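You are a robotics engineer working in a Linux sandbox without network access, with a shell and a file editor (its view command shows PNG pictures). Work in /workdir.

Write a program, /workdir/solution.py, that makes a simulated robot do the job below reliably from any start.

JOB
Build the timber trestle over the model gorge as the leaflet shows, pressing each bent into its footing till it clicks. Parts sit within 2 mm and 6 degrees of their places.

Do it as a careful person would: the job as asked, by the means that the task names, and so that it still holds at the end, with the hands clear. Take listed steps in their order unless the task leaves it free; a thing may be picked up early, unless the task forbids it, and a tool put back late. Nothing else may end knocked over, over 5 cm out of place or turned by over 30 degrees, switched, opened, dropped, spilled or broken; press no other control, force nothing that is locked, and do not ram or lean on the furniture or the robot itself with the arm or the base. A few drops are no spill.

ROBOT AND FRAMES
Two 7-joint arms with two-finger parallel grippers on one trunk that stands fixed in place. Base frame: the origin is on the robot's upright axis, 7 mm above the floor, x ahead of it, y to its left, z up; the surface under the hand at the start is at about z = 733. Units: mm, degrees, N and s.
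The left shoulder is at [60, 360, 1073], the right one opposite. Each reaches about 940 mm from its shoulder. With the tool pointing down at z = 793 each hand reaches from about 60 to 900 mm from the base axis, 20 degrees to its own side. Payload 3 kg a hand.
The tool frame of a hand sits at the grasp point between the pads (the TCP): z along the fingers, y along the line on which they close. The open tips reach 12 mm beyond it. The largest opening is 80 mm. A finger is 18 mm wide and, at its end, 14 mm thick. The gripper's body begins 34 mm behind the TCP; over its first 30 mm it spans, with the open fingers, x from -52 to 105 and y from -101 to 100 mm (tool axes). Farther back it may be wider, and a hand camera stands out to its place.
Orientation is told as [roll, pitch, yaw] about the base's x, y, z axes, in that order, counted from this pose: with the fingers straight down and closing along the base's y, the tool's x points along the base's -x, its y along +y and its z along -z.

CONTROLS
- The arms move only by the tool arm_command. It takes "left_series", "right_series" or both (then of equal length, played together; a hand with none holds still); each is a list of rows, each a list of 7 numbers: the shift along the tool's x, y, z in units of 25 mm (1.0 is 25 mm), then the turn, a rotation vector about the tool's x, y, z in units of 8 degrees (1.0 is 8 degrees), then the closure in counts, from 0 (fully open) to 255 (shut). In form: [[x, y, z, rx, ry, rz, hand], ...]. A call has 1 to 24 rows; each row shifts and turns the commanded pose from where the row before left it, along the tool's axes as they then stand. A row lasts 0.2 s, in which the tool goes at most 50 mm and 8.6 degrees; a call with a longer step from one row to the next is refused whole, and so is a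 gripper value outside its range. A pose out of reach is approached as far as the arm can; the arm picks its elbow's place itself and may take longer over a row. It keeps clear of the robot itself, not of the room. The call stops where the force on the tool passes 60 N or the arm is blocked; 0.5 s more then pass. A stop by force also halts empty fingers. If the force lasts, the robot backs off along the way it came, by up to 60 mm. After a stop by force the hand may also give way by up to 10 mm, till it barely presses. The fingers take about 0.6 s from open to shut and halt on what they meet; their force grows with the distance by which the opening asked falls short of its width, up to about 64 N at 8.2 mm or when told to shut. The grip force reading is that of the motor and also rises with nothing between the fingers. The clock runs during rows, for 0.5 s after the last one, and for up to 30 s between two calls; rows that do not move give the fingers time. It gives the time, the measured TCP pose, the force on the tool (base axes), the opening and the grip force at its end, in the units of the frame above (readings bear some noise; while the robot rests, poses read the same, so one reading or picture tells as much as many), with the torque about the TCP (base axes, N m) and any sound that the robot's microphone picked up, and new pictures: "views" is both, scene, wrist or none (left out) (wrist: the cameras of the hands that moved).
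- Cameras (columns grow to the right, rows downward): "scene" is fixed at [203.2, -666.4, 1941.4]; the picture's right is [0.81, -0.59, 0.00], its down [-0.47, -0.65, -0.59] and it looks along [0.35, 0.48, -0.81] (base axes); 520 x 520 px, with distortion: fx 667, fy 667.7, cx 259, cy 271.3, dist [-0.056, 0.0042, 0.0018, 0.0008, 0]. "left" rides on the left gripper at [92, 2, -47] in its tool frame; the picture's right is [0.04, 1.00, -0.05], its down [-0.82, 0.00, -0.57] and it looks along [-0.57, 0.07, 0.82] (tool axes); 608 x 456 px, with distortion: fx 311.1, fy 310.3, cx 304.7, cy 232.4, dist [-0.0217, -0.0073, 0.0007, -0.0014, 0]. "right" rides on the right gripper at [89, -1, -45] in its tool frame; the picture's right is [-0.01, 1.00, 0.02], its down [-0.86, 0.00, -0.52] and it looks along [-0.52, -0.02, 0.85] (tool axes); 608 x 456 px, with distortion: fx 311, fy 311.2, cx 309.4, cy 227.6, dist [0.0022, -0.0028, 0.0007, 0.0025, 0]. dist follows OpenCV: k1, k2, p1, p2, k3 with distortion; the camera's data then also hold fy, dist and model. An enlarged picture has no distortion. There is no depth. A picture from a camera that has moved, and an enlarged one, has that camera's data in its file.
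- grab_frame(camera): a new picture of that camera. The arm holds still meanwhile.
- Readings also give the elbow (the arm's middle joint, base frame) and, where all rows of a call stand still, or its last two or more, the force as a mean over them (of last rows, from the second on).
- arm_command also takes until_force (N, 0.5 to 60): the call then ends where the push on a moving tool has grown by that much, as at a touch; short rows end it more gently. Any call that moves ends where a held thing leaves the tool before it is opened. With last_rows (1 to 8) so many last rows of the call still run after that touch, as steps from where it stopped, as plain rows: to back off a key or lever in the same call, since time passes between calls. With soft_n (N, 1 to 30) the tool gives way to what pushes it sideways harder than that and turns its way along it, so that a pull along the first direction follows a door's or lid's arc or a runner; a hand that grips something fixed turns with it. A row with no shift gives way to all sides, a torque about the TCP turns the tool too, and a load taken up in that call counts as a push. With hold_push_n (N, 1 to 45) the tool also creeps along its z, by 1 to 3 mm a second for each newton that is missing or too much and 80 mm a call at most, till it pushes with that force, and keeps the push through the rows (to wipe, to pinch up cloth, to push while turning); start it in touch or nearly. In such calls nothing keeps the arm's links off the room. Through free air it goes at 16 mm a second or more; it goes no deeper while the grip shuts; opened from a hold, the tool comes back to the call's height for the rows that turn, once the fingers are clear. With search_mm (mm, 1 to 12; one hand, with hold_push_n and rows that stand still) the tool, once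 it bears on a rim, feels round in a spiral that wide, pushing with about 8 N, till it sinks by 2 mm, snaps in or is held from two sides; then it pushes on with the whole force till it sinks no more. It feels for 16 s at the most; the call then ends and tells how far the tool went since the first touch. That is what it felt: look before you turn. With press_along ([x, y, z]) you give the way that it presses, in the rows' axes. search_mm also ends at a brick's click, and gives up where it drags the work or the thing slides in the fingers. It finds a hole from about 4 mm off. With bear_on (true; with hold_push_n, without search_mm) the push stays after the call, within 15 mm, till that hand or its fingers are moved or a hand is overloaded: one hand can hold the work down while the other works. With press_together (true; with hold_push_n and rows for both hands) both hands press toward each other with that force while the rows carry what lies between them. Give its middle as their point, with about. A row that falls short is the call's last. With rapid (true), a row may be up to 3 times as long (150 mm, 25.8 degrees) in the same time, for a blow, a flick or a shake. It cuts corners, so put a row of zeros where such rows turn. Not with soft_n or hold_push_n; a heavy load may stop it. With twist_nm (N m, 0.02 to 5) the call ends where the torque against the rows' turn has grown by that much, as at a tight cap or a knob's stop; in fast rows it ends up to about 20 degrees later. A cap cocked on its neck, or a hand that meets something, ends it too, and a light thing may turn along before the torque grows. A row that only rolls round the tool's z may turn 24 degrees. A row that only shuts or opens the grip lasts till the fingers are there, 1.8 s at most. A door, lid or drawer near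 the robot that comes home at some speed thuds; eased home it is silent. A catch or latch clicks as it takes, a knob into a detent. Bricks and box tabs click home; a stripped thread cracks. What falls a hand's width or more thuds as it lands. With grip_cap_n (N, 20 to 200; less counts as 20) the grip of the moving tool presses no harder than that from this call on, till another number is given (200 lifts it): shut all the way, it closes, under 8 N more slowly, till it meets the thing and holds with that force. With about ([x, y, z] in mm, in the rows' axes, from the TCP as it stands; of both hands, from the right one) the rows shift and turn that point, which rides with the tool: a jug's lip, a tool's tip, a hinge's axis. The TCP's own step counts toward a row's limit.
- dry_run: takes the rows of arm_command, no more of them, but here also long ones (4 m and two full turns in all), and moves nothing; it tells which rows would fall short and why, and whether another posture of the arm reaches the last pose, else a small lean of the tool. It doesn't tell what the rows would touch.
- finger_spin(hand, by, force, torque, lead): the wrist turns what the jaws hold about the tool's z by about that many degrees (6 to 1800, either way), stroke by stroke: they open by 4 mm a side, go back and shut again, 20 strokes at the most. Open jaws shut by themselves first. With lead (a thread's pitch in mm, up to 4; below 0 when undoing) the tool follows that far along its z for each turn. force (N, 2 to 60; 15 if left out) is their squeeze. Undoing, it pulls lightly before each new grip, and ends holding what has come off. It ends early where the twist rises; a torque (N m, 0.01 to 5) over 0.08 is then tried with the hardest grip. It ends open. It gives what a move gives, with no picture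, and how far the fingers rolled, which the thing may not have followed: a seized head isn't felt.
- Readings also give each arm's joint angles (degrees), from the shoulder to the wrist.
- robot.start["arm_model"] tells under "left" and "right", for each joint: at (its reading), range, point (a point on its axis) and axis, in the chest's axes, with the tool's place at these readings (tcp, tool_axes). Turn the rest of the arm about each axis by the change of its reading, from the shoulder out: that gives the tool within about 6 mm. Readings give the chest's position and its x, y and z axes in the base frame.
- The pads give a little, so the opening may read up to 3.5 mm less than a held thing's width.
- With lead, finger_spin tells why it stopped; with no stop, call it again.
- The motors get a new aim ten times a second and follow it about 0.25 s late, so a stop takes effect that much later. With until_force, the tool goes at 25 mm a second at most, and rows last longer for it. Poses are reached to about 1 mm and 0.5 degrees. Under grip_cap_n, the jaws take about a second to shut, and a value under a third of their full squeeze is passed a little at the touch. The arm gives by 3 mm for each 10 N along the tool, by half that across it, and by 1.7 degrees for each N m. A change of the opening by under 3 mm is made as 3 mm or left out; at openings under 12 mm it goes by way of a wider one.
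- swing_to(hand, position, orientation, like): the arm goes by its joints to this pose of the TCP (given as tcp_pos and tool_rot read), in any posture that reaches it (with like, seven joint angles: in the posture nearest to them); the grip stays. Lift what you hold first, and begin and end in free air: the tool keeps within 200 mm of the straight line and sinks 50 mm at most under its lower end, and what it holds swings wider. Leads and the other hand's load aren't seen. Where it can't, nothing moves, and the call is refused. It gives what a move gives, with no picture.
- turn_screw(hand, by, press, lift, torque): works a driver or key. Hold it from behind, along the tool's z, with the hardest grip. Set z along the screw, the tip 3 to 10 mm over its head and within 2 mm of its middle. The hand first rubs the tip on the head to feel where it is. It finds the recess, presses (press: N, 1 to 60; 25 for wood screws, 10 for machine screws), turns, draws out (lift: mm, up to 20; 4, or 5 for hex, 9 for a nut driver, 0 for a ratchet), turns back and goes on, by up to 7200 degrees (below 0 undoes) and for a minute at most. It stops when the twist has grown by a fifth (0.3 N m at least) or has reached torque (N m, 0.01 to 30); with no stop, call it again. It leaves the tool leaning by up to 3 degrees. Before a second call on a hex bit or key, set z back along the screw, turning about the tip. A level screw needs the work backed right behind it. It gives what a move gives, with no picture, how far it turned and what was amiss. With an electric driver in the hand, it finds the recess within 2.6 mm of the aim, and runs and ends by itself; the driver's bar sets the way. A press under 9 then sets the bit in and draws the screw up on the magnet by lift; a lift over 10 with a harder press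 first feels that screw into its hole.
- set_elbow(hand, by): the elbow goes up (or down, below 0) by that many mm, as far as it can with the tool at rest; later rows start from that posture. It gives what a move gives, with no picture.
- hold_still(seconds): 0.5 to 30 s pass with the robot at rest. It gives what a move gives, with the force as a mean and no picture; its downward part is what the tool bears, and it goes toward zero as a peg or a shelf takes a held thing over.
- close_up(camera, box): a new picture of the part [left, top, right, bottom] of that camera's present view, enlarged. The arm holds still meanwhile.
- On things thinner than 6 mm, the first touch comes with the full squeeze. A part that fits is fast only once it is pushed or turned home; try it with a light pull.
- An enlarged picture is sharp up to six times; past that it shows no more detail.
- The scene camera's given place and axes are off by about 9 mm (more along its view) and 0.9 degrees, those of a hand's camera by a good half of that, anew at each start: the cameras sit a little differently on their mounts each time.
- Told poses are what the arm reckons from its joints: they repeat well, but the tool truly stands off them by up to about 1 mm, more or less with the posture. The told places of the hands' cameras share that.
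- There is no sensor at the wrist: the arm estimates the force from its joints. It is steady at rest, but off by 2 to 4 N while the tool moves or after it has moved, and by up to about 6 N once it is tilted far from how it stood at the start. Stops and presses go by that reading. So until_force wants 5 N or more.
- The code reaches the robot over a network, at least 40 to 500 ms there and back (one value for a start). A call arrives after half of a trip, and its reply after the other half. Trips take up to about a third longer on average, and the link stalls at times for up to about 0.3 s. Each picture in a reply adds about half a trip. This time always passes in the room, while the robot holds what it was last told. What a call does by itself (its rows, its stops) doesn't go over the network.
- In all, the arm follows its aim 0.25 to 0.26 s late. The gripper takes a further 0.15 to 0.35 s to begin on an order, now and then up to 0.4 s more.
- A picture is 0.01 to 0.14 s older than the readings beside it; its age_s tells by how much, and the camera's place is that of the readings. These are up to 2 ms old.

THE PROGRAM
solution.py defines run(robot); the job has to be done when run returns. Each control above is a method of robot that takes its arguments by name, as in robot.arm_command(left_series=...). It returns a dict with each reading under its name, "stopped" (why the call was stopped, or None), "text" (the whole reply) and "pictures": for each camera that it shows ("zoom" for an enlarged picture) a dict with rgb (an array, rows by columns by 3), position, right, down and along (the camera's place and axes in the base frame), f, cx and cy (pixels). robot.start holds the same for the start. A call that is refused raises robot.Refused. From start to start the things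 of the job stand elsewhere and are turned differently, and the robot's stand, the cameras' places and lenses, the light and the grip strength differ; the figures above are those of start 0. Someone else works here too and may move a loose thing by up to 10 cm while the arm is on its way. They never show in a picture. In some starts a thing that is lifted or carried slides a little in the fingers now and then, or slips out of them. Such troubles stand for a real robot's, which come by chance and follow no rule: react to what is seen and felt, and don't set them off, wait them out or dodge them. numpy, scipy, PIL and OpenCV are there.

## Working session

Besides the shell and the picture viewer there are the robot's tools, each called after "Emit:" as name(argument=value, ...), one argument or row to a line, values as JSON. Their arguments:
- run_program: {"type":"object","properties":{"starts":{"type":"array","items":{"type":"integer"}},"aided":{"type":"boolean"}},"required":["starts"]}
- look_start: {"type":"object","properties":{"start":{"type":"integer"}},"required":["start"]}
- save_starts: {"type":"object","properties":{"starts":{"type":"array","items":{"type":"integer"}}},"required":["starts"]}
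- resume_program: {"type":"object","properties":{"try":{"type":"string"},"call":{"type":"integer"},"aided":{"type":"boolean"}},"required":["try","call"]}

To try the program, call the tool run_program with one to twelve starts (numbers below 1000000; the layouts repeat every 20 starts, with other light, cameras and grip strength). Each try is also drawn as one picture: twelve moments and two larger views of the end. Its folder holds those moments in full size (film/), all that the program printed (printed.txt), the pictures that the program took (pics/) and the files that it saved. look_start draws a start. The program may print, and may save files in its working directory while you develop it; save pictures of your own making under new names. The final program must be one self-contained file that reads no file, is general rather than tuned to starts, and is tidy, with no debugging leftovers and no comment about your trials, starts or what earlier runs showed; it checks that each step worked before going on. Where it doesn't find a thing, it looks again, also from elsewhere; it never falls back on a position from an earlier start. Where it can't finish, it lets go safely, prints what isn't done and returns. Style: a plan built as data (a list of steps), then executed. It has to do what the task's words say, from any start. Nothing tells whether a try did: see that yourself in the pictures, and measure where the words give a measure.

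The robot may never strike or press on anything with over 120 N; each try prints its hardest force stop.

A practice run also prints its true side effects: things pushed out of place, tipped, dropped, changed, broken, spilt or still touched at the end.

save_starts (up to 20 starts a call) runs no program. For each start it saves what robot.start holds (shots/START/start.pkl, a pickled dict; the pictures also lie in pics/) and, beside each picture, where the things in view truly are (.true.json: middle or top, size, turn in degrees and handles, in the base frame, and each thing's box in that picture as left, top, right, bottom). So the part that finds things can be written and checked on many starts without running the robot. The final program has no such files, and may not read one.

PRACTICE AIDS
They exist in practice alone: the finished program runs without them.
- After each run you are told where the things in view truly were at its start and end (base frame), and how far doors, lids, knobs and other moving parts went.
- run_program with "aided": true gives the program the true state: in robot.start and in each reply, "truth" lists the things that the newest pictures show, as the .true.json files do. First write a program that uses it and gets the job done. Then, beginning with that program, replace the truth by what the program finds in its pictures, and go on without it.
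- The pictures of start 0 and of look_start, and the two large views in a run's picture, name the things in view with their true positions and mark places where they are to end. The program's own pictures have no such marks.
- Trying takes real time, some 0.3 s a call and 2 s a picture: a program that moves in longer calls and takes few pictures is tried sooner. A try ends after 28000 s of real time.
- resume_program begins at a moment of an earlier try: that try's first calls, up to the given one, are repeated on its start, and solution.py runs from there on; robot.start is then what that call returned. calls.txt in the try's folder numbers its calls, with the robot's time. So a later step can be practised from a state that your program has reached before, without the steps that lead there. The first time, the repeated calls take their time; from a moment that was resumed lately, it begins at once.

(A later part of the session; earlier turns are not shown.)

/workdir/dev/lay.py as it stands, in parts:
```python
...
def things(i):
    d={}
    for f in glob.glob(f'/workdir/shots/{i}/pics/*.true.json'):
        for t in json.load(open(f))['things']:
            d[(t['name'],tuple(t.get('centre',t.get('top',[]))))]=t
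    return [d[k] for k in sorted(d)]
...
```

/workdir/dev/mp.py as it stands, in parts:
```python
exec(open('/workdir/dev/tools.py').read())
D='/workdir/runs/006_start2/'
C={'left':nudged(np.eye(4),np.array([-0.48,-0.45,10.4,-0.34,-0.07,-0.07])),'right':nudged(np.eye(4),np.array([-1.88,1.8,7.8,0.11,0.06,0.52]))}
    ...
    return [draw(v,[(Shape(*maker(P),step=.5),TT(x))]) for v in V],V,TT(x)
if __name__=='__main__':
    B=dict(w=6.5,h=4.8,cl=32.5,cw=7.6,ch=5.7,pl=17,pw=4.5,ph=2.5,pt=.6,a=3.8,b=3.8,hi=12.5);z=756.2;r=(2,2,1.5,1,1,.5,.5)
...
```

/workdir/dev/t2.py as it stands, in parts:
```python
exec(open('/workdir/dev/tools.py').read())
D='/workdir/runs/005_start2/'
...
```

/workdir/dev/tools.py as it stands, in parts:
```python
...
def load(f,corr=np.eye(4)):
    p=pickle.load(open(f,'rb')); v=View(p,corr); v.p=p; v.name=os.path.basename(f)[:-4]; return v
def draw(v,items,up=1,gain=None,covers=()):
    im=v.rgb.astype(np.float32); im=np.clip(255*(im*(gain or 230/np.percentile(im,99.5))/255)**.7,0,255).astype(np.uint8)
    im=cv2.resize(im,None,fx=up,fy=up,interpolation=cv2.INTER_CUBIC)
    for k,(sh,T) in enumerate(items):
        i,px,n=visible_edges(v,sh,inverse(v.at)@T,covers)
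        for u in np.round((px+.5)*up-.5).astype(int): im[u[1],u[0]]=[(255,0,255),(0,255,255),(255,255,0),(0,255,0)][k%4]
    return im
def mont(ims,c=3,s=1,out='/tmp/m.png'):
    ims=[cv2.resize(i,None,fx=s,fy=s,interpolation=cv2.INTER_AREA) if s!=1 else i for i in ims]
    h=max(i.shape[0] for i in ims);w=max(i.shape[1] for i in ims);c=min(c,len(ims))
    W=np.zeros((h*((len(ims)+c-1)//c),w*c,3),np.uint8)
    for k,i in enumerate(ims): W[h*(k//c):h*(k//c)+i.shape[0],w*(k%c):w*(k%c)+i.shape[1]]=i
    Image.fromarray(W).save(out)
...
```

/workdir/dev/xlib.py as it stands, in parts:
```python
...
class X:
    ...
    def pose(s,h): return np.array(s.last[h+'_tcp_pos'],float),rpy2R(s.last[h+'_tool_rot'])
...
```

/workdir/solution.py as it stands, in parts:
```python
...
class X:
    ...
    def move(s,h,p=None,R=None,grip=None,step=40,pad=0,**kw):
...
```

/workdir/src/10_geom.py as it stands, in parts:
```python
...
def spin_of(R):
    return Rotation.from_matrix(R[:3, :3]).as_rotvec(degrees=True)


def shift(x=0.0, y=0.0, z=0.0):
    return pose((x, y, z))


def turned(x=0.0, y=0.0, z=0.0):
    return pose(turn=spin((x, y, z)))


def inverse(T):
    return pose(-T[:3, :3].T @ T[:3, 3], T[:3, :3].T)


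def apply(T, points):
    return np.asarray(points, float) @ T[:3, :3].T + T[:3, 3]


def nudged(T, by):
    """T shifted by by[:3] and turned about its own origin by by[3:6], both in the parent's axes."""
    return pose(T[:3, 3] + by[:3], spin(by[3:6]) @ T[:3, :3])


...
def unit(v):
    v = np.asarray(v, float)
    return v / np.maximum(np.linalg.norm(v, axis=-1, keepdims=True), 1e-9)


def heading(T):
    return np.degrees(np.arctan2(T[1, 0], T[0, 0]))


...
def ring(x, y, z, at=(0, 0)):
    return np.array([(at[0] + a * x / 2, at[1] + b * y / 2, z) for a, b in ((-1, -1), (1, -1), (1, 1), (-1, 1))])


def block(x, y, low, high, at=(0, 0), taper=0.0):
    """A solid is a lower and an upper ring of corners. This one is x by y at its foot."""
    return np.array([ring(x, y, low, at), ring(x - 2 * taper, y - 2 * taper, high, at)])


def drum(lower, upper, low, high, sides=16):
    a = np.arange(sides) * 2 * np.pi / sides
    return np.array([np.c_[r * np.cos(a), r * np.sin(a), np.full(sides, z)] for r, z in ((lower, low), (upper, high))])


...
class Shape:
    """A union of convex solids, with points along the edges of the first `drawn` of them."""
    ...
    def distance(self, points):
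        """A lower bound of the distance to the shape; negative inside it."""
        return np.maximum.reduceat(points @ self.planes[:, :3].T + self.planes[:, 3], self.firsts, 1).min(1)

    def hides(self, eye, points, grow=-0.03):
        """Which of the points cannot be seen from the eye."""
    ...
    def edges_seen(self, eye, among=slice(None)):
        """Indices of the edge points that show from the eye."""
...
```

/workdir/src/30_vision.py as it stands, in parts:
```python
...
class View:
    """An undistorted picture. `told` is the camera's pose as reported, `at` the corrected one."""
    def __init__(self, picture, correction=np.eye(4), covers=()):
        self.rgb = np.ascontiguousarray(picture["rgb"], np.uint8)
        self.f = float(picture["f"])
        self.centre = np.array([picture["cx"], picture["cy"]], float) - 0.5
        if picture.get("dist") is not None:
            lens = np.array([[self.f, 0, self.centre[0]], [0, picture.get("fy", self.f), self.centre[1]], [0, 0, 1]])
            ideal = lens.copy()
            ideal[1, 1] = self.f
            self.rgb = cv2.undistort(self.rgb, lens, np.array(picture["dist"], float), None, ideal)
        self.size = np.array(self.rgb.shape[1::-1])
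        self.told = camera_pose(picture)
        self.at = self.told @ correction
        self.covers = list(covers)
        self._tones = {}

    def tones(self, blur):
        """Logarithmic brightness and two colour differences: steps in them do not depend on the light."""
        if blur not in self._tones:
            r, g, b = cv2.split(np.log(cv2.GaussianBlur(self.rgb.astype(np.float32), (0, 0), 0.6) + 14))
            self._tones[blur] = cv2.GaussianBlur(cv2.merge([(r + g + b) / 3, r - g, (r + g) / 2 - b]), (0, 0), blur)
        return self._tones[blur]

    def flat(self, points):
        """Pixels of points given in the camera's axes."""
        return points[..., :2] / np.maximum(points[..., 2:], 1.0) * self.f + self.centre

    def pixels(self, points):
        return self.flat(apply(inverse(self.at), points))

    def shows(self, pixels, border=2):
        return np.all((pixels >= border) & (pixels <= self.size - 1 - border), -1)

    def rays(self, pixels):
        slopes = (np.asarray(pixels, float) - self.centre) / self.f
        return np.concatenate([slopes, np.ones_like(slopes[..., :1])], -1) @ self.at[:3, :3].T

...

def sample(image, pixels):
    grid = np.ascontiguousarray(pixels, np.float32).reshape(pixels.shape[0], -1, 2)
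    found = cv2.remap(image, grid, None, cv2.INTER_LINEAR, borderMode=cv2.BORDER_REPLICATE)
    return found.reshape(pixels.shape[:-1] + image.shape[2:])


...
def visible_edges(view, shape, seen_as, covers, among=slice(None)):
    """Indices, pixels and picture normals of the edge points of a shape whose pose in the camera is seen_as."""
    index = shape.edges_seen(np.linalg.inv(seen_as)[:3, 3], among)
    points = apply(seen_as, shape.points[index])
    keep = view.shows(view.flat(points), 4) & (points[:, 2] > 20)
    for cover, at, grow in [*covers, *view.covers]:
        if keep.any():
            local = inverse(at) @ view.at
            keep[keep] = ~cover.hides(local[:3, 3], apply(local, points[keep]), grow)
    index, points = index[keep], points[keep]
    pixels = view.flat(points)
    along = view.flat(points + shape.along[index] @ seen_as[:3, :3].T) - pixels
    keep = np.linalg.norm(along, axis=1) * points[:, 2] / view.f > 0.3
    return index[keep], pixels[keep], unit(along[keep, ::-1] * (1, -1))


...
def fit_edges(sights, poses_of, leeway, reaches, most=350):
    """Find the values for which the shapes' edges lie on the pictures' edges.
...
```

Emit:
run_program(
  starts=[2],
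  aided=true,
)

```text
start 2: the program ran to its end; ended at 77 s after 56 calls; force stops 0; side effects: tr bent2 is still touched; picture: runs/008_start2/film.png
truly, at the start (base frame, mm): stone abutment middle [708.0, -310.0, 765.0], turned -70.0 degrees; fire barrel platform middle [538.0, 122.0, 766.0], turned -153.0 degrees; stone abutment middle [808.0, -241.0, 751.0], turned -136.0 degrees; fire barrel platform middle [497.0, 2.0, 752.0], turned -9.0 degrees; stringer span middle [542.0, -246.0, 762.0], turned -92.0 degrees; stringer span middle [600.0, -249.0, 762.0], turned -92.0 degrees; stringer span middle [657.0, -251.0, 762.0], turned -92.0 degrees; bridge track middle [581.0, -6.0, 769.0], turned -93.0 degrees; short trestle bent middle [595.0, 275.0, 777.0], turned -92.0 degrees; medium trestle bent middle [706.0, 221.0, 786.0], turned 88.0 degrees; tall trestle bent middle [599.0, 166.0, 793.0], turned 104.0 degrees; medium trestle bent middle [690.0, 256.0, 786.0], turned 78.0 degrees; short trestle bent middle [599.0, 246.0, 777.0], turned 87.0 degrees; model gorge middle [663.0, -10.0, 791.0], turned -92.0 degrees; trestle board middle [642.0, -9.0, 753.0], turned -92.0 degrees
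truly, at the end (base frame, mm): stone abutment middle [708.0, -310.0, 765.0], turned -70.0 degrees; fire barrel platform middle [538.0, 122.0, 766.0], turned -153.0 degrees; stone abutment middle [808.0, -241.0, 751.0], turned -136.0 degrees; fire barrel platform middle [497.0, 2.0, 752.0], turned -9.0 degrees; stringer span middle [542.0, -246.0, 762.0], turned -92.0 degrees; stringer span middle [600.0, -249.0, 762.0], turned -92.0 degrees; stringer span middle [657.0, -251.0, 762.0], turned -92.0 degrees; bridge track middle [581.0, -6.0, 769.0], turned -93.0 degrees; short trestle bent middle [595.0, 275.0, 777.0], turned -92.0 degrees; medium trestle bent middle [706.0, 221.0, 786.0], turned 88.0 degrees; tall trestle bent middle [664.0, -10.0, 806.0], turned 87.0 degrees; medium trestle bent middle [690.0, 256.0, 786.0], turned 78.0 degrees; short trestle bent middle [599.0, 246.0, 777.0], turned 87.0 degrees; model gorge middle [664.0, -10.0, 791.0], turned -93.0 degrees; trestle board middle [642.0, -9.0, 753.0], turned -92.0 degrees; trestle leaflet middle [913.0, -12.0, 875.0], turned -92.0 degrees
(0, 0, 0) (array([0. , 0. , 2.4]), [-0.2, -0.2, -2.3]) -> [ 0.1 -0.5 -2.4] [-0.2, -0.1, -2.3] [1.3, 0.9, 2.4] False
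(0, 1, 0) (array([-0.2,  1. ,  1.9]), [-0.2, -0.1, -2.3]) -> [0.3 0.5 0.3] [-0.1, -0.1, -2.3] [0.4, 0.2, 2.2] False
(0, -1, 0) (array([-0.4, -1.3,  1.7]), [-0.1, -0.1, -2.3]) -> [-0.2 -1.  -2.3] [-0.1, -0.1, -2.3] [-0.4, 0.1, 2.4] False
(0, 1.8, 0) (array([0. , 1.5, 1.5]), [-0.2, -0.1, -2.3]) -> [0.6 1.3 0.3] [-0.1, -0.1, -2.3] [0.1, 0.5, 1.1] False
(0, -1.8, 0) (array([-0.6, -2.4,  1.6]), [-0.1, -0.1, -2.3]) -> [ 0.4 -2.6  0.4] [-0.1, -0.1, -2.3] [0.9, 1.4, 0.8] False
(1, 0, 0) (array([ 0.7, -0.5,  1.4]), [-0.2, -0.1, -2.3]) -> [ 0.5 -0.5 -2.2] [-0.2, -0.1, -2.3] [0.7, -0.9, 1.3] False
(-1, 0, 0) (array([-0.6,  0.1,  1.6]), [-0.2, -0.1, -2.3]) -> [-0.6 -0.2 -2.5] [-0.2, -0.1, -2.3] [0.4, 0.7, 1.1] False
(1.8, 0, 0) (array([ 2. , -0.3,  1.4]), [-0.1, -0.1, -2.3]) -> [ 2.4 -0.8  0.2] [-0.1, -0.1, -2.3] [0.6, -0.8, 2.9] False
(-1.8, 0, 0) (array([-1.5, -0.2,  1.9]), [-0.2, -0.1, -2.3]) -> [-1.1 -0.3 -2.3] [-0.1, -0.2, -2.3] [1.0, 1.0, 1.1] False
(0, 0, 2) (array([ 0.2, -0.3,  1.6]), [0.0, 0.0, -0.6]) -> [ 0.3 -0.4 -0.3] [0.0, 0.0, -0.6] [-0.5, 1.0, 2.0] False
(0, 0, -2) (array([-0.2, -0.5,  2. ]), [0.0, 0.0, -4.7]) -> [ 0.  -0.7 -0.1] [0.0, 0.0, -4.6] [-0.9, 0.1, 1.2] False
(0, 0, 0) (array([ 0.2, -0.5,  1.6]), [0.1, 0.0, -2.8]) -> [ 0.  -0.8 -2.3] [0.0, 0.0, -2.8] [0.3, 0.6, 1.4] False
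-2.0 [ 0.2 -0.5 -2. ] [0.1, 0.1, -2.8] [0.5, 1.2, 1.0] None None
-3.0 [ 0.2 -0.5 -2.4] [0.0, 0.0, -2.8] [0.6, 1.5, 2.9] None None
-4.0 [ 0.2 -0.6 -2.4] [0.1, 0.1, -2.8] [0.1, 1.8, 5.4] None None
-5.0 [ 0.3 -0.7 -2.5] [0.1, 0.1, -2.8] [-0.3, 2.0, 6.9] None None
-6.0 [ 0.3 -0.9 -2.5] [0.1, 0.1, -2.8] [-0.9, 2.6, 8.7] None None
-7.0 [ 0.1 -0.8 -2.5] [0.0, -0.1, -2.8] [-0.2, 2.4, 10.2] None None
-8.0 [ 0.4 -1.  -2.5] [0.1, 0.1, -2.8] [-1.8, 2.9, 12.5] None None
-9.0 [ 0.1 -0.9 -2.6] [0.1, 0.0, -2.8] [-1.7, 2.9, 14.4] None None
-10.0 [ 0.1 -1.  -2.6] [0.1, 0.0, -2.8] [-1.4, 2.6, 13.9] None None
-11.0 [ 0.2 -1.  -2.6] [0.0, 0.0, -2.8] [-2.6, 3.2, 17.5] None None
-12.0 [ 0.3 -1.1 -2.6] [0.0, 0.1, -2.8] [-3.6, 2.5, 19.0] None None
-13.0 [ 0.4 -1.1 -2.6] [0.0, 0.1, -2.8] [-3.5, 2.4, 19.0] None None
-14.0 [ 0.5 -1.2 -2.7] [0.0, 0.1, -2.8] [-4.1, 2.5, 20.8] None None
-15.0 [ 0.8 -1.7 -2.8] [-0.1, 0.1, -2.8] [-4.3, 2.7, 21.6] None None
```

```bash
cd /workdir
cat > dev/t3.py <<'EOF'
exec(open('/workdir/dev/tools.py').read())
C={'left':nudged(np.eye(4),np.array([-0.48,-0.45,10.4,-0.34,-0.07,-0.07])),'right':nudged(np.eye(4),np.array([-1.88,1.8,7.8,0.11,0.06,0.52]))}
s=.9826;G=shift(663.4,-10.2,756.2)@turned(z=-2.52)@np.diag([s,s,s,1])
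def rect(v,fn,rng,st,g=20):
    a=np.arange(rng[0],rng[1],st);b=np.arange(rng[2],rng[3],st);A,B=np.meshgrid(a,b)
    q=sample(draw(v,[]),v.pixels(fn(A,B))).copy()
    for u in range(-400,400,g):
        i=int(round((u-rng[0])/st));j=int(round((u-rng[2])/st))
        if 0<=i<len(a): q[::3,i]=(0,0,255);cv2.putText(q,str(u),(i,10),0,.33,(255,0,0))
        if 0<=j<len(b): q[j,::3]=(0,0,255);cv2.putText(q,str(u),(0,j),0,.33,(255,0,0))
    return q
if __name__=='__main__':
    D='/workdir/runs/006_start2/';L=lambda n:load(D+n+'.pkl',C['left' if 'left' in n else 'right'])
    I=[rect(L('Wleft0'),lambda A,B:apply(G,np.stack([B,A,A*0+6],-1)),(60,340,-165,120),.5),
       rect(L('Wright2'),lambda A,B:apply(G,np.stack([B,A,A*0],-1)),(-340,-60,-165,120),.5)]
    v=load('/workdir/runs/005_start2/right0b.pkl',C['right'])
    a=rect(v,lambda A,B:apply(G,np.stack([A*0-42,A,-B],-1)),(-160,8,-80,10),.3,10)
    v=load('/workdir/runs/002_start10/pics/001_zoom.pkl') if 0 else View({**__import__('json').load(open('/workdir/runs/002_start10/pics/001_zoom.json')),'rgb':np.array(Image.open('/workdir/runs/002_start10/leaf.png'))})
    LF=shift(913,-12.5,742.6)@turned(z=-2)@shift(-96,0,0)
    b=rect(L('Wleft3'),lambda A,B:apply(LF,np.stack([-B*np.cos(np.radians(55)),-A,-B*np.sin(np.radians(55))],-1)),(-280,280,-340,20),1,40)
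    mont(I+[np.r_[a[:,:560],b]])
EOF
python3 dev/t3.py
```

```text
(no output)
```

View /tmp/m.png

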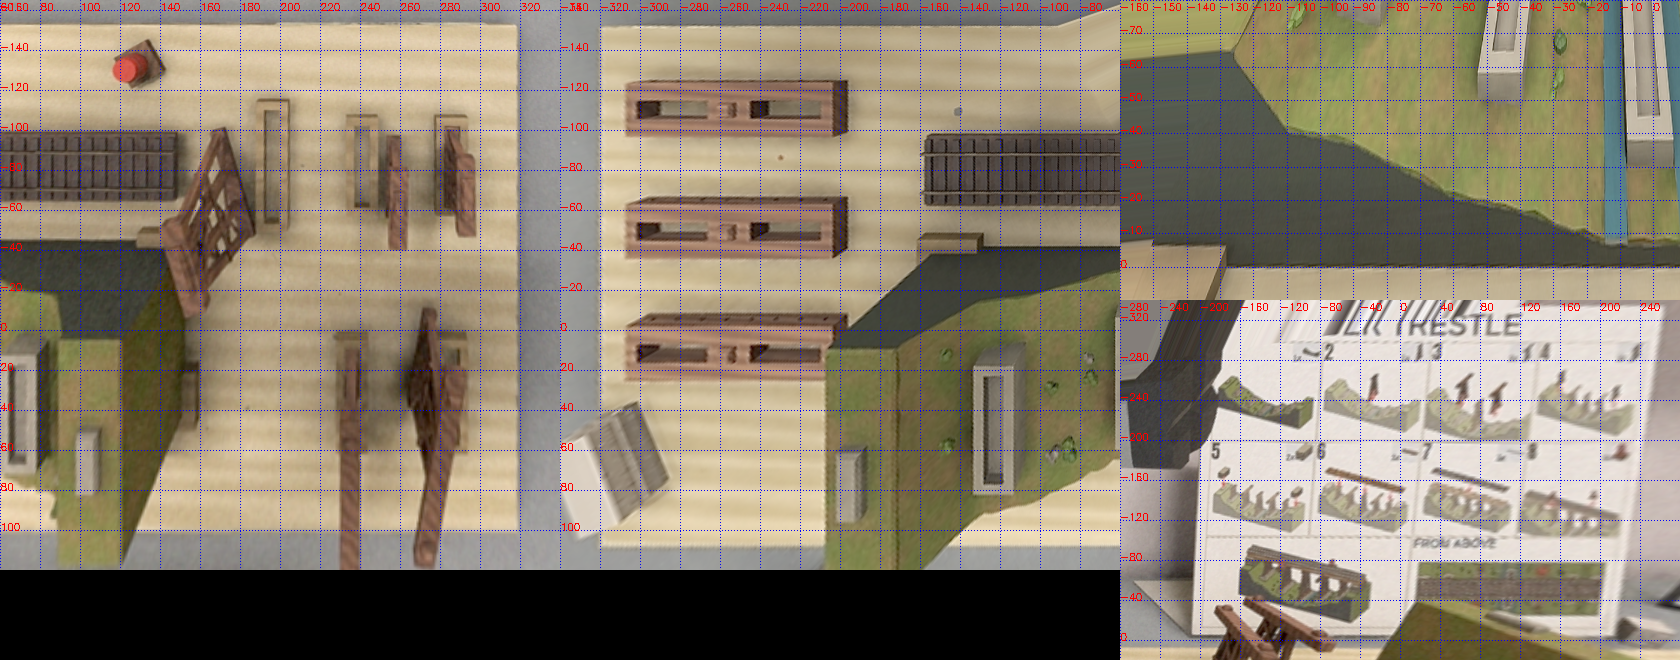

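```bash
cd /workdir && cat > src/20_kit.py <<'EOF'
# ---------------------------------------------------------------- the kit
# Sizes are those of the kit's drawing; one scale, measured on the gorge, applies to all of them.
# The gorge's frame lies under its middle on the board: x across it away from the robot, y along it.
# Every part's frame lies under its middle, and is parallel to the gorge's once the part is built in.

FOOTINGS = ((0, 56.5, 16.5), (50, 48.5, 30.5), (-50, 48.5, 30.5), (100, 40.5, 50.5), (-100, 40.5, 50.5))
TERRAIN = ((0, 8), (18, 8), (62, 22), (88, 36), (112, 42), (127, 65.9), (150.5, 65.9))
HOLDERS = (((-83, 196), 56.5), ((-83, 241), 40.5), ((-83, 286), 40.5), ((30, 241), 48.5), ((30, 286), 48.5))
BOARD_THICKNESS = 14.0
USUAL_SCALE = 0.955


def walls(x, y, wall_x, wall_y, low, high, at=(0, 0)):
    """Four walls round an opening of x by y."""
    return [solid for side in (-1, 1) for solid in (
        block(x + 2 * wall_x, wall_y, low, high, (at[0], at[1] + side * (y + wall_y) / 2)),
        block(wall_x, y, low, high, (at[0] + side * (x + wall_x) / 2, at[1])))]


def slab(outline, near, far):
    """A solid from four (x, z) corners, drawn out along y."""
    return np.array([[(x, y, z) for x, z in outline] for y in (near, far)], float)


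def terrain_solids():
    return [slab([(side * a, 0), (side * b, 0), (side * b, zb), (side * a, za)], -42, 42)[..., [1, 0, 2]]
            for side in (-1, 1) for (a, za), (b, zb) in itertools.pairwise(TERRAIN)]


def footing_solids():
    return ([solid for y, length, top in FOOTINGS for solid in walls(length, 7.5, 3.85, 3.85, 1, top, (0, y))]
            + [block(22, 8, 66, 70.4, (0, y)) for y in (-139, 139)])


def fixture_solids():
    """The board, the gorge's corner brackets and the bents' holders."""
    return ([block(260, 642, -BOARD_THICKNESS, 0, (-22, 0))]
            + [block(29, 29, 0, 8, (x, y)) for x in (-35, 35) for y in (-144, 144)]
            + [solid for at, length in HOLDERS for solid in walls(length, 7.5, 3.85, 3.85, 0, 5.8, at)])


def bent_solids(sill, height, cap):
    foot, under = sill / 2 - 3, height - 5
    solids = [block(sill, 7, 0, 6), block(cap, 8, under, height)]
    solids += [np.array([ring(3.8, 3.8, 6, (k * foot, 0)), ring(3.8, 3.8, under, (k * 12, 0))])
               for k in (-1, -1 / 3, 1 / 3, 1)]
    pegs = [(5.2, -29), (5.2, 29)] if cap > sill else [(17.5, 0)]
    solids += [block(length, 5.2, height, height + 2.6, (x, 0)) for length, x in pegs]
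    storeys = np.linspace((foot, 7), (12, under - 1), 3 if height > 50 else 2)
    braces = [[(-a, za - 1.3), (b, zb - 1.3), (b, zb + 1.3), (-a, za + 1.3)]
              for (a, za), (b, zb) in [*itertools.pairwise(storeys), *zip(storeys[1:-1], storeys[1:-1])]]
    return solids + [slab(brace, 1.9, 2.8) * (side, side, 1) for brace in braces for side in (-1, 1)]


@dataclass
class Grip:
    """Two opposite faces of a part: the point between them, the axis across them and their distance."""
    point: np.ndarray
    axis: np.ndarray
    width: float
    cost: float = 0.0


class Kind:
    """One sort of part. rests: turns that lay it on its other faces; core: points that show its colour."""

    def __init__(self, name, scale, solids, hull, grips, rests, core, colour, symmetry=2):
        self.name, self.colour = name, colour
        self.shape = Shape([scale * s for s in solids], step=0.7)
        self.hull = Shape([scale * s for s in hull], drawn=0)
        self.core = scale * np.array(core, float)
        self.grips = [Grip(scale * np.array(p, float), unit(a), scale * w, c) for p, a, w, c in grips]
        self.twins = [turned(z=360 * k / symmetry) for k in range(symmetry)]
        self.rests = [self.grounded(turned(*turn)) for turn in [(0, 0, 0), *rests]]

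    def grounded(self, turn):
        """The pose with that turn in which the part's middle is over the origin and its lowest point at z = 0."""
        x, y, _ = apply(turn, self.shape.middle)
        return shift(-x, -y, -apply(turn, self.shape.corners)[:, 2].min()) @ turn


def make_kinds(scale):
    X, Y, Z = np.eye(3)
    kinds = []
    for name, sill, height, cap in (("tall bent", 56, 72, 34), ("medium bent", 48, 58, 76), ("short bent", 40, 38, 34)):
        solids = bent_solids(sill, height, cap)
        kinds.append(Kind(
            name, scale, solids,
            hull=[np.array([ring(sill + 2, 7, 0), ring(29, 7, height)]), block(cap, 8, height - 5, height + 3)],
            grips=[((0, 0, height - 2.5), Y, 8, 0), ((0, 0, height - 2.5), X, cap, 8), ((0, 0, 3), X, sill, 14)],
            rests=[(90, 0, 0)], colour="dark timber",
            core=[k * s[0].mean(0) + (1 - k) * s[1].mean(0) for s in solids[:6] for k in (0.25, 0.75)]))
    kinds.append(Kind(
        "abutment", scale, [*walls(22.6, 8.6, 9.95, 5.95, 0, 5), block(42.5, 20.5, 5, 17.9)],
        hull=[block(42.5, 20.5, 0, 18)],
        grips=[((0, 0, 10), Y, 20, 0), ((0, 0, 10), X, 42, 1), ((0, 0, 9), Z, 18, 2)],
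        rests=[(90, 0, 0), (180, 0, 0), (0, 90, 0)], colour="stone", core=[(x, 0, 11) for x in (-14, -5, 5, 14)]))
    kinds.append(Kind(
        "stringer", scale, [*walls(8.8, 88, 8.6, 5.4, 0, 9), block(8.8, 20, 0, 9), block(7, 7, 9, 11.9, taper=0.9)],
        hull=[block(26, 99, 0, 9), block(7, 7, 9, 12)],
        grips=[((0, 0, 7), X, 26, 0), ((0, 25, 4.5), Z, 9, 4)],
        rests=[(0, 90, 0), (176.5, 0, 0), (0, 163, 0)], colour="light timber",
        core=[(x, y, 6) for x in (-8.5, 8.5) for y in (-42, -21, 0, 21, 42)]))
    kinds.append(Kind(
        "track", scale,
        [block(33, 300, 0, 4), block(1.1, 300, 6.2, 8.2, (-8.8, 0)), block(1.1, 300, 6.2, 8.2, (8.8, 0)),
         *[block(31, 3.6, 4, 6.2, (0, y)) for y in np.arange(46) * 6.5 - 146.25]],
        hull=[block(33, 300, 0, 8.3)], grips=[((0, 0, 4), X, 33, 0), ((0, 0, 4), Z, 8.3, 4)],
        rests=[(0, 180, 0)], colour="sleepers", core=[(0, y, 5) for y in np.linspace(-142, 142, 16)]))
    kinds.append(Kind(
        "platform", scale, [block(18, 18, 0, 5), drum(5.4, 6.3, 5, 8.3), drum(6.3, 6.3, 8.3, 15), drum(6.3, 5.5, 15, 19)],
        hull=[block(18, 18, 0, 5), drum(6.3, 6.3, 5, 19, 8)],
        grips=[((0, 0, 13), axis, 12.4, cost) for axis, cost in ((X, 0), (Y, 0), (X + Y, 2), (X - Y, 2))],
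        rests=[(104, 0, 0), (180, 0, 0)], colour="red", core=[(0, 0, 12), (0, 0, 15), (0, 0, 17)], symmetry=4))
    return {kind.name: kind for kind in kinds}


EOF
python3 - <<'EOF'
s=open('/workdir/src/30_vision.py').read()
s=s.replace("        self._tones = {}\n","        self._tones, self._edges = {}, {}\n")
s=s.replace('''    def flat(self, points):''','''    def edge_maps(self, slack):
        """For eight directions: how clearly an edge with that normal passes within `slack` pixels."""
        slack = max(1, round(slack))
        if slack not in self._edges:
            blur = 0.7 if slack < 4 else 1.2 if slack < 8 else 2.0
            dx, dy = (cv2.Sobel(self.tones(blur), -1, *d, scale=0.3 * np.hypot(blur, 0.9)) for d in ((1, 0), (0, 1)))
            xx, yy, xy = (cv2.GaussianBlur(p.sum(2), (0, 0), blur) for p in (dx * dx, dy * dy, dx * dy))
            maps = []
            for angle in np.arange(8) * np.pi / 4:
                share = np.maximum((xx - yy) * np.float32(np.cos(angle)) + 2 * xy * np.float32(np.sin(angle)), 0)
                found = cv2.dilate((share / (xx + yy + 0.05 ** 2)) ** 2, disc(slack))
                maps.append(cv2.GaussianBlur(found, (0, 0), 0.6 * slack))
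            self._edges[slack] = np.array(maps) - 0.5 * np.mean(maps, 0)
        return self._edges[slack]

    def flat(self, points):''')
s=s.replace('''def sample(image''','''def disc(radius):
    return cv2.getStructuringElement(cv2.MORPH_ELLIPSE, (2 * radius + 1, 2 * radius + 1))


def sample(image''')
s=s.replace('''    def rays(self''','''    def sees(self, points, covers=(), border=4):
        """Which of the points are in the picture and behind none of the covers (shape, pose, margin)."""
        local = apply(inverse(self.at), points)
        seen = self.shows(self.flat(local), border) & (local[:, 2] > 20)
        for shape, at, grow in [*covers, *self.covers]:
            if seen.any():
                seen[seen] = ~shape.hides(apply(inverse(at), self.at[:3, 3]), apply(inverse(at), points[seen]), grow)
        return seen

    def rays(self''')
a=s.index("    keep = view.shows(view.flat(points), 4)");b=s.index("    index, points = index[keep], points[keep]")
s=s[:a]+"    keep = view.sees(apply(view.at, points), covers)\n"+s[b:]
s+='''def fit_pose(shape, views, guess, leeway, reaches, covers=(), most=350):
    """The pose near the guess that fits the pictures; leeway is three shifts and three turns about the middle."""
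    pivot, back = guess @ pose(shape.middle), pose(-shape.middle)
    fit = fit_edges([(view, shape, covers) for view in views],
                    lambda values: [inverse(view.at) @ nudged(pivot, values) @ back for view in views],
                    np.maximum(leeway, 1e-3), reaches, most)
    return nudged(pivot, fit.values) @ back, fit


# ---------------------------------------------------------------- searching for shapes

def grid(middle, half, pitch):
    axes = [m + pitch * np.arange(-int(h / pitch), int(h / pitch) + 1) for m, h in zip(middle, half)]
    return np.stack(np.meshgrid(*axes), -1).reshape(-1, len(axes))


def search(shape, core, views, colours, turns, places, slack, covers=(), count=6):
    """The likeliest poses shift(place) @ turn of a shape, best first, as (score, pose).

    colours: for each view, how well each pixel matches the colour that the core points should have.
    """
    found = []
    among = slice(None, None, len(shape.points) // 160 + 1)
    cells = np.unique(np.floor(places[:, :2] / 70), axis=0, return_inverse=True)[1].ravel()
    maps = [view.edge_maps(slack * view.f / np.median(apply(inverse(view.at), places)[:, 2].clip(50))) for view in views]
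    for cell in np.unique(cells):
        spots = places[cells == cell]
        seen = np.array([view.sees(spots + apply(turns[0], shape.middle), covers) for view in views])
        scores = np.zeros((len(turns), len(spots)))
        for view, edges, colour, weight in zip(views, maps, colours, seen):
            if not weight.any():
                continue
            to_camera = inverse(view.at)
            local = apply(to_camera, spots).astype(np.float32).T[:, :, None]
            for k, turn in enumerate(turns):
                seen_as = to_camera @ pose(spots.mean(0)) @ turn
                index = shape.edges_seen(inverse(seen_as)[:3, 3], among)
                points = apply(seen_as, shape.points[index])
                along = view.flat(points + shape.along[index] @ seen_as[:3, :3].T) - view.flat(points)
                bins = np.round(np.arctan2(-along[:, 0], along[:, 1]) * 8 / np.pi).astype(int) % 8
                offsets = apply(turn, np.r_[core, shape.points[index]]) @ to_camera[:3, :3].T
                x, y, z = local + offsets.astype(np.float32).T[:, None]
                column, row = (np.clip(p * (view.f / z.clip(1)) + np.float32(c + 0.5), 0, n - 1).astype(np.int32)
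                               for p, c, n in zip((x, y), view.centre, view.size))
                at = row * int(view.size[0]) + column
                scores[k] += weight * (edges.take(at[:, len(core):] + bins * colour.size).mean(1)
                                       + 0.4 * colour.take(at[:, :len(core)]).mean(1))
        scores /= seen.sum(0) + 0.15
        for flat in np.argsort(-scores, axis=None)[:60]:
            k, spot = divmod(flat, len(spots))
            found.append((scores[k, spot], pose(spots[spot]) @ turns[k]))
    best = []
    for score, T in sorted(found, key=lambda item: -item[0]):
        if len(best) < count and all(np.abs(apply(T - other, shape.corners)).max() > 4 * slack for _, other in best):
            best.append((score, T))
    return best


'''
open('/workdir/src/30_vision.py','w').write(s)
EOF
cat > dev/t4.py <<'EOF'
exec(open('/workdir/dev/tools.py').read())
sys.path.insert(0,'dev');from lay import things;import time
def gorge_shape(s):
    f=footing_solids();return Shape([s*q for q in f+terrain_solids()+[block(l,7.5,1,t-4.5,(0,y)) for y,l,t in FOOTINGS]],len(f),.7)
sh=gorge_shape(USUAL_SCALE);core=USUAL_SCALE*np.array([(x,s*y,z) for x in(-32,32) for s in(-1,1) for y,z in((30,12),(75,29),(118,50),(140,66))])
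I=[]
for i in range(0,40,3):
    st=pickle.load(open(f'shots/{i}/start.pkl','rb'));g=[t for t in things(i%20)+things(i%20+20) if t['name']=='model gorge'][0]
    h='left' if g['centre'][1]>0 else 'right';v=View(st['pictures'][h]);t0=time.time()
    t=v.tones(1.2)-np.median(v.tones(1.2),(0,1));gr=t[...,2]*.5-t[...,1]*1.25
    col=np.clip((gr-.1)/.15,0,1)
    pl=np.concatenate([np.c_[q:=grid((720,0),(170,280),3),np.full(len(q),z)] for z in range(725,785,9)])
    d=cv2.blur(col,(41,41));pl=pl[sample(d,v.pixels(pl+[0,0,25]).reshape(7,-1,2)).ravel()>.3]
    c=search(sh,core,[v],[col],[turned(z=a) for a in np.arange(-15,16,1.5)],pl,2,count=3);t1=time.time()
    R=[fit_pose(sh,[v],T,[3,3,8,1,1,1.5],(2.5,2,1.5,1,1)) for _,T in c];T,f=max(R,key=lambda r:r[1].score)
    print(i,len(pl),np.array([a for a,_ in c]),np.array([r[1].score for r in R]),T[:3,3]-[*g['centre'][:2],g['foot_top_z'][0]],round(heading(T)-90-g['yaw'],1),f'{t1-t0:.1f} {time.time()-t1:.1f}')
    I.append(draw(v,[(sh,T)])[120:400]);I.append(np.dstack([col*255]*3).astype(np.uint8)[120:400])
mont(I[:12],4,.6)
D='/workdir/runs/006_start2/'
for a,b in (('Wleft0','tall0'),('Wleft1','short1'),('Wright1','track1'),('Wright4','platform0'),('Wright2','Gright2')):
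    A,B=load(D+a+'.pkl'),load(D+b+'.pkl');px=grid((304,227),(280,200),5).astype(float)
    print(sample(B.rgb,px[None]).mean((0,1))/sample(A.rgb,A.pixels(B.at[:3,3]+100*B.rays(px))[None]).mean((0,1)))
EOF
python3 dev/t4.py
```

```text
0 13566 [0.83 0.8  0.8 ] [0.32 0.38 0.23] [13.36 -2.78 -9.1 ] -0.7 0.8 0.2
3 2489 [0.71 0.69 0.66] [0.36 0.32 0.28] [-4.2  -2.32  6.92] 1.1 0.2 0.2
6 4785 [0.8  0.77 0.75] [0.58 0.41 0.52] [ 0.12 -0.63 -6.44] 0.4 0.4 0.2
9 5879 [0.68 0.67 0.65] [0.86 0.44 0.43] [-5.34  0.89  2.21] 0.7 0.4 0.2
12 543 [0.5  0.49 0.49] [0.23 0.1  0.27] [ 20.16  -7.22 -20.95] -2.8 0.1 0.2
15 22559 [0.69 0.67 0.66] [0.81 0.73 0.37] [-1.51 -6.68  0.76] 0.4 0.6 0.2
18 12393 [0.7  0.69 0.66] [0.74 0.74 0.54] [  6.52  12.11 -13.95] 0.7 0.5 0.2
21 2649 [0.68 0.66 0.66] [0.73 0.79 0.36] [-19.13  -9.85  21.57] 0.8 0.3 0.2
numpy/_core/fromnumeric.py:3860: RuntimeWarning: Mean of empty slice.
  return _methods._mean(a, axis=axis, dtype=dtype,
numpy/_core/_methods.py:144: RuntimeWarning: invalid value encountered in scalar divide
  ret = ret.dtype.type(ret / rcount)
Traceback (most recent call last):
  File "/workdir/dev/t4.py", line 14, in <module>
    c=search(sh,core,[v],[col],[turned(z=a) for a in np.arange(-15,16,1.5)],pl,2,count=3);t1=time.time()
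  File "/workdir/src/30_vision.py", line 207, in search
    maps = [view.edge_maps(slack * view.f / np.median(apply(inverse(view.at), places)[:, 2].clip(50))) for view in views]
            ~~~~~~~~~~~~~~^^^^^^^^^^^^^^^^^^^^^^^^^^^^^^^^^^^^^^^^^^^^^^^^^^^^^^^^^^^^^^^^^^^^^^^^^^^^
  File "/workdir/src/30_vision.py", line 35, in edge_maps
    slack = max(1, round(slack))
                   ~~~~~^^^^^^^
ValueError: cannot convert float NaN to integer
```

```bash
cd /workdir
cat > src/40_arm.py <<'EOF'
# ---------------------------------------------------------------- the arms

DOWN = pose(turn=np.diag([-1.0, 1.0, -1.0]))
PAD_MIDDLE = 3.0
FULL_OPENING = 80.0


def tool_pose(at, yaw=0.0, pitch=0.0, roll=0.0):
    return pose(at) @ turned(z=yaw) @ turned(y=pitch) @ turned(x=roll) @ DOWN


def finger_solids(opening):
    half = opening / 2
    finger = [block(18, 14.2, -5.5, 11.8, (0, half + 7.1)),
              np.array([ring(21, 9, -22, (0, half + 21)), ring(18, 7, -5.5, (0, half + 11))]),
              block(21, 14.5, -34, -22, (0, half + 18.3))]
    return [solid * (1, side, 1) for solid in finger for side in (-1, 1)]


def body_solids(mount):
    """The gripper's body, the box on its back, the camera, and the wrist."""
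    return [block(42, 204, -125, -34), block(62, 70, -110, -75), block(24, 40, -82, -43, (-41, 0)),
            apply(mount, block(30, 30, -35, 0)), drum(90, 90, -160, -110, 8), drum(60, 60, -290, -160, 8)]


def skin(solids, pitch):
    """Points all over the surfaces of solids."""
    points = []
    for low, high in solids:
        n = len(low)
        quads = [(low[i], low[(i + 1) % n], high[i], high[(i + 1) % n]) for i in range(n)]
        for a, b, c, d in quads + [end[[0, n // 4, 3 * n // 4, n // 2]] for end in (low, high)]:
            across, up = (int(np.linalg.norm(p - a) / pitch) + 2 for p in (b, c))
            points.append(np.linspace(np.linspace(a, b, across), np.linspace(c, d, across), up).reshape(-1, 3))
    return np.unique(np.concatenate(points).round(2), axis=0)


class Arm:
    """One arm. `at` is its measured tool pose, `aim` the commanded one, from which the rows count."""

    def __init__(self, robot, name):
        self.robot, self.name = robot, name
        self.side = 1 if name == "left" else -1
        start = robot.start
        self.shoulder = np.add(start["chest position"], start["arm_model"][name]["point"][0])
        self.note(start)
        self.aim, self.closure = self.at, 0
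        self.frame = View(start["pictures"][name])
        self.told_mount = inverse(self.at) @ self.frame.told
        self.correction = np.eye(4)

    @property
    def mount(self):
        return self.told_mount @ self.correction

    def note(self, reply):
        roll, pitch, yaw = reply[f"{self.name}_tool_rot"]
        self.at = tool_pose(reply[f"{self.name}_tcp_pos"], yaw, pitch, roll)
        self.opening = reply[f"{self.name}_width"]
        self.force = np.array(reply[f"{self.name}_force"])
        self.stopped = reply["stopped"]
        self.heard = " ".join(line for line in reply["text"].splitlines() if line.startswith("heard"))

    # What it can reach

    def wrist(self, T):
        flange = T[:3, 3] - 207 * T[:3, 2]
        towards = self.shoulder - flange
        return flange + 88 * unit(towards - (towards @ T[:3, 2]) * T[:3, 2])

    def stretch(self, T):
        return np.linalg.norm(self.wrist(T) - self.shoulder)

    def reaches(self, T, most=708):
        x, y, _ = apply(inverse(T), self.wrist(T))
        last_joint = (self.side * np.degrees(np.arctan2(y, x)) + 225) % 360 - 225
        return 260 < self.stretch(T) < most and -197 < last_joint < 107

    def attitude(self, T):
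        """The tool's tilt vector and its yaw, the latter on the branch that the last joint can turn to."""
        axis = np.cross((0, 0, -1), T[:3, 2])
        tilt = unit(axis) * np.degrees(np.arctan2(np.linalg.norm(axis), -T[2, 2]))
        x, y, _ = T[:3, 3] - self.shoulder
        bearing = np.degrees(np.arctan2(y, x))
        yaw = heading(turned(*-tilt) @ T @ DOWN)
        return np.array([*tilt[:2], bearing + self.side * ((self.side * (yaw - bearing) + 225) % 360 - 225)])

    def line(self, A, B, step=45.0):
        """Poses after A up to B, each a row's length from the one before."""
        a, b = (np.r_[T[:3, 3], self.attitude(T)] for T in (A, B))
        count = int(max(np.linalg.norm((b - a)[:3]) / step, (np.linalg.norm((b - a)[3:5]) + abs(b[5] - a[5])) / 8)) + 1
        return [pose(v[:3]) @ turned(*v[3:5]) @ turned(z=v[5]) @ DOWN for v in np.linspace(a, b, count + 1)[1:]]

    def rows(self, poses):
        steps = [inverse(A) @ B for A, B in itertools.pairwise([self.aim, *poses])]
        return [[*(T[:3, 3] / 25).tolist(), *(spin_of(T) / 8).tolist(), self.closure] for T in steps]

    # Moving

    def follow(self, poses, **options):
        """Go through the poses, a row each. False if the call was stopped."""
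        for first in range(0, len(poses), 24):
            some = poses[first:first + 24]
            self.note(self.robot.arm_command(**{f"{self.name}_series": self.rows(some)}, **options))
            distance, angle = gap(self.at, some[-1])
            self.aim = some[-1] if distance < 2.5 and angle < 1 and not self.stopped else self.at
            if self.stopped:
                return False
        return True

    def go(self, *targets, step=45.0, rest=0, **options):
        poses = [T for A, B in itertools.pairwise([self.aim, *targets]) for T in self.line(A, B, step)]
        return self.follow(poses + poses[-1:] * rest, **options)

    def set_opening(self, opening):
        """Takes effect with the next move."""
        self.closure = round(255 * (1 - min(opening, FULL_OPENING) / FULL_OPENING))

    # Looking

    def view_pose(self, target, distance, yaw=0.0, pitch=0.0, roll=0.0):
        """The tool pose in which the camera looks at the target from that distance."""
        camera = tool_pose((0, 0, 0), yaw, pitch, roll) @ self.mount
        return tool_pose(target - distance * camera[:3, 2] - camera[:3, 3], yaw, pitch, roll)

    def shoot(self, points=None, margin=8.0):
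        """A picture, enlarged as far as the points with a margin in mm still fit in."""
        size = self.frame.size.astype(float)
        middle, extent = size / 2, size
        if points is not None:
            local = apply(inverse(self.at @ self.mount), points)
            pixels = np.clip(self.frame.flat(local), 0, size)
            needed = np.ptp(pixels, axis=0) + 2 * margin * self.frame.f / max(local[:, 2].mean(), 50)
            extent = size * np.clip((needed / size).max(), 1 / 6, 1)
            middle = np.clip((pixels.min(0) + pixels.max(0)) / 2, extent / 2, size - extent / 2)
        box = np.r_[middle - extent / 2, middle + extent / 2].round().astype(int).tolist()
        view = View(self.robot.close_up(camera=self.name, box=box)["pictures"]["zoom"], self.correction)
        self.at = view.told @ inverse(self.told_mount)
        view.covers.append((Shape(finger_solids(self.opening), drawn=0), self.at, 1.0))
        return view


EOF
cat > dev/rec.py <<'EOF'

# ---- development recorder (not part of the final program)
import pickle as _pk, time as _time
_LOG=[]
_shoot=Arm.shoot
def _rec_shoot(self,*a,**k):
    v=_shoot(self,*a,**k)
    _LOG.append(dict(arm=self.name,told=v.told,f=v.f,centre=v.centre,at=self.at,opening=self.opening,correction=self.correction,fits=[]))
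    v.number=len(_LOG)
    return v
Arm.shoot=_rec_shoot
_fit_pose=fit_pose
def fit_pose(shape,views,*a,**k):
    T,f=_fit_pose(shape,views,*a,**k)
    for v in views:
        if hasattr(v,'number'): _LOG[v.number-1]['fits'].append((shape.corners.shape[0],shape.radius,inverse(v.at)@T,f.score))
    return T,f
_run=run
def run(robot):
    try: _run(robot)
    finally: _pk.dump(dict(views=_LOG,truth=robot.start.get('truth'),extra=globals().get('EXTRA')),open('log.pkl','wb'))
EOF
cat >> dev/tools.py <<'EOF'
class Run:
    def __init__(s,d):
        s.d=sorted(glob.glob(f'/workdir/runs/*_start{d}'))[-1] if isinstance(d,int) else d
        L=pickle.load(open(s.d+'/log.pkl','rb'));s.log=L['views'];s.truth=L['truth'];s.extra=L['extra']
        s.files=sorted(glob.glob(s.d+'/pics/*_zoom.png'),key=lambda f:int(os.path.basename(f).split('_')[0]))
    def view(s,n,corr=None):
        "n counts from 1"
        e=s.log[n-1];T=e['told']
        v=View(dict(rgb=np.array(Image.open(s.files[n-1]).convert('RGB')),f=e['f'],cx=e['centre'][0]+.5,cy=e['centre'][1]+.5,position=T[:3,3],right=T[:3,0],down=T[:3,1],along=T[:3,2]),e['correction'] if corr is None else corr)
        v.covers.append((Shape(finger_solids(e['opening']),drawn=0),e['at'],1.0));v.e=e;v.arm=e['arm'];return v
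EOF
cat > dev/e6.py <<'EOF'
def run(robot):
    L,R=arms=[Arm(robot,n) for n in ('left','right')]
    R.go(tool_pose((420,-400,1050)))
    L.go(tool_pose((600,40,1070),0,3),rest=2);L.shoot()
    T=robot.grab_frame(camera='left')['truth'];g=[t for t in T if t['name']=='model gorge'][0]
    G=pose((*g['centre'][:2],g['foot_top_z'][0]))@turned(z=g['yaw']+90)
    global EXTRA;EXTRA=list(T)
    for a in arms:
        s=a.side
        for yaw,pitch,roll in ((0,0,0),(-40,12,0),(-85,-10,0),(0,-10,-22),(40,-15,0)):
            while not a.reaches(P:=a.view_pose(apply(G,(0,40*s,30)),260,yaw*s,pitch,roll*s),695): pitch-=4
            a.go(P,rest=2);a.shoot(apply(G,block(60,230,15,60,(0,25*s)).reshape(-1,3)))
            if gap(a.at,P)[0]>1.2 or a.stopped: print(a.name,yaw,pitch,gap(a.at,P),a.stopped)
        for x,y in ((-150,190),(-150,300),(-95,300)):
            P=a.view_pose(apply(G,(x,y*s,350)),0,0,12);a.go(P,rest=2);a.shoot()
            if gap(a.at,P)[0]>1.2 or a.stopped: print(a.name,x,y,a.stretch(P),gap(a.at,P),a.stopped)
        EXTRA+=robot.grab_frame(camera=a.name)['truth']
        if a is L: L.go(tool_pose((420,400,1050)))
    R.go(R.view_pose(apply(G,(190,-60,70)),380,0,-12),rest=2);R.shoot()
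    if 0:
      for P in (tool_pose((600,-200,950)),tool_pose((950,-200,950))):
        print(robot.dry_run(right_series=R.rows([P])))
EOF
sed 's/if 0:/if 1:/' dev/e6.py | cat src/[1-4]*.py - dev/rec.py > solution.py
```

```text
(no output)
```

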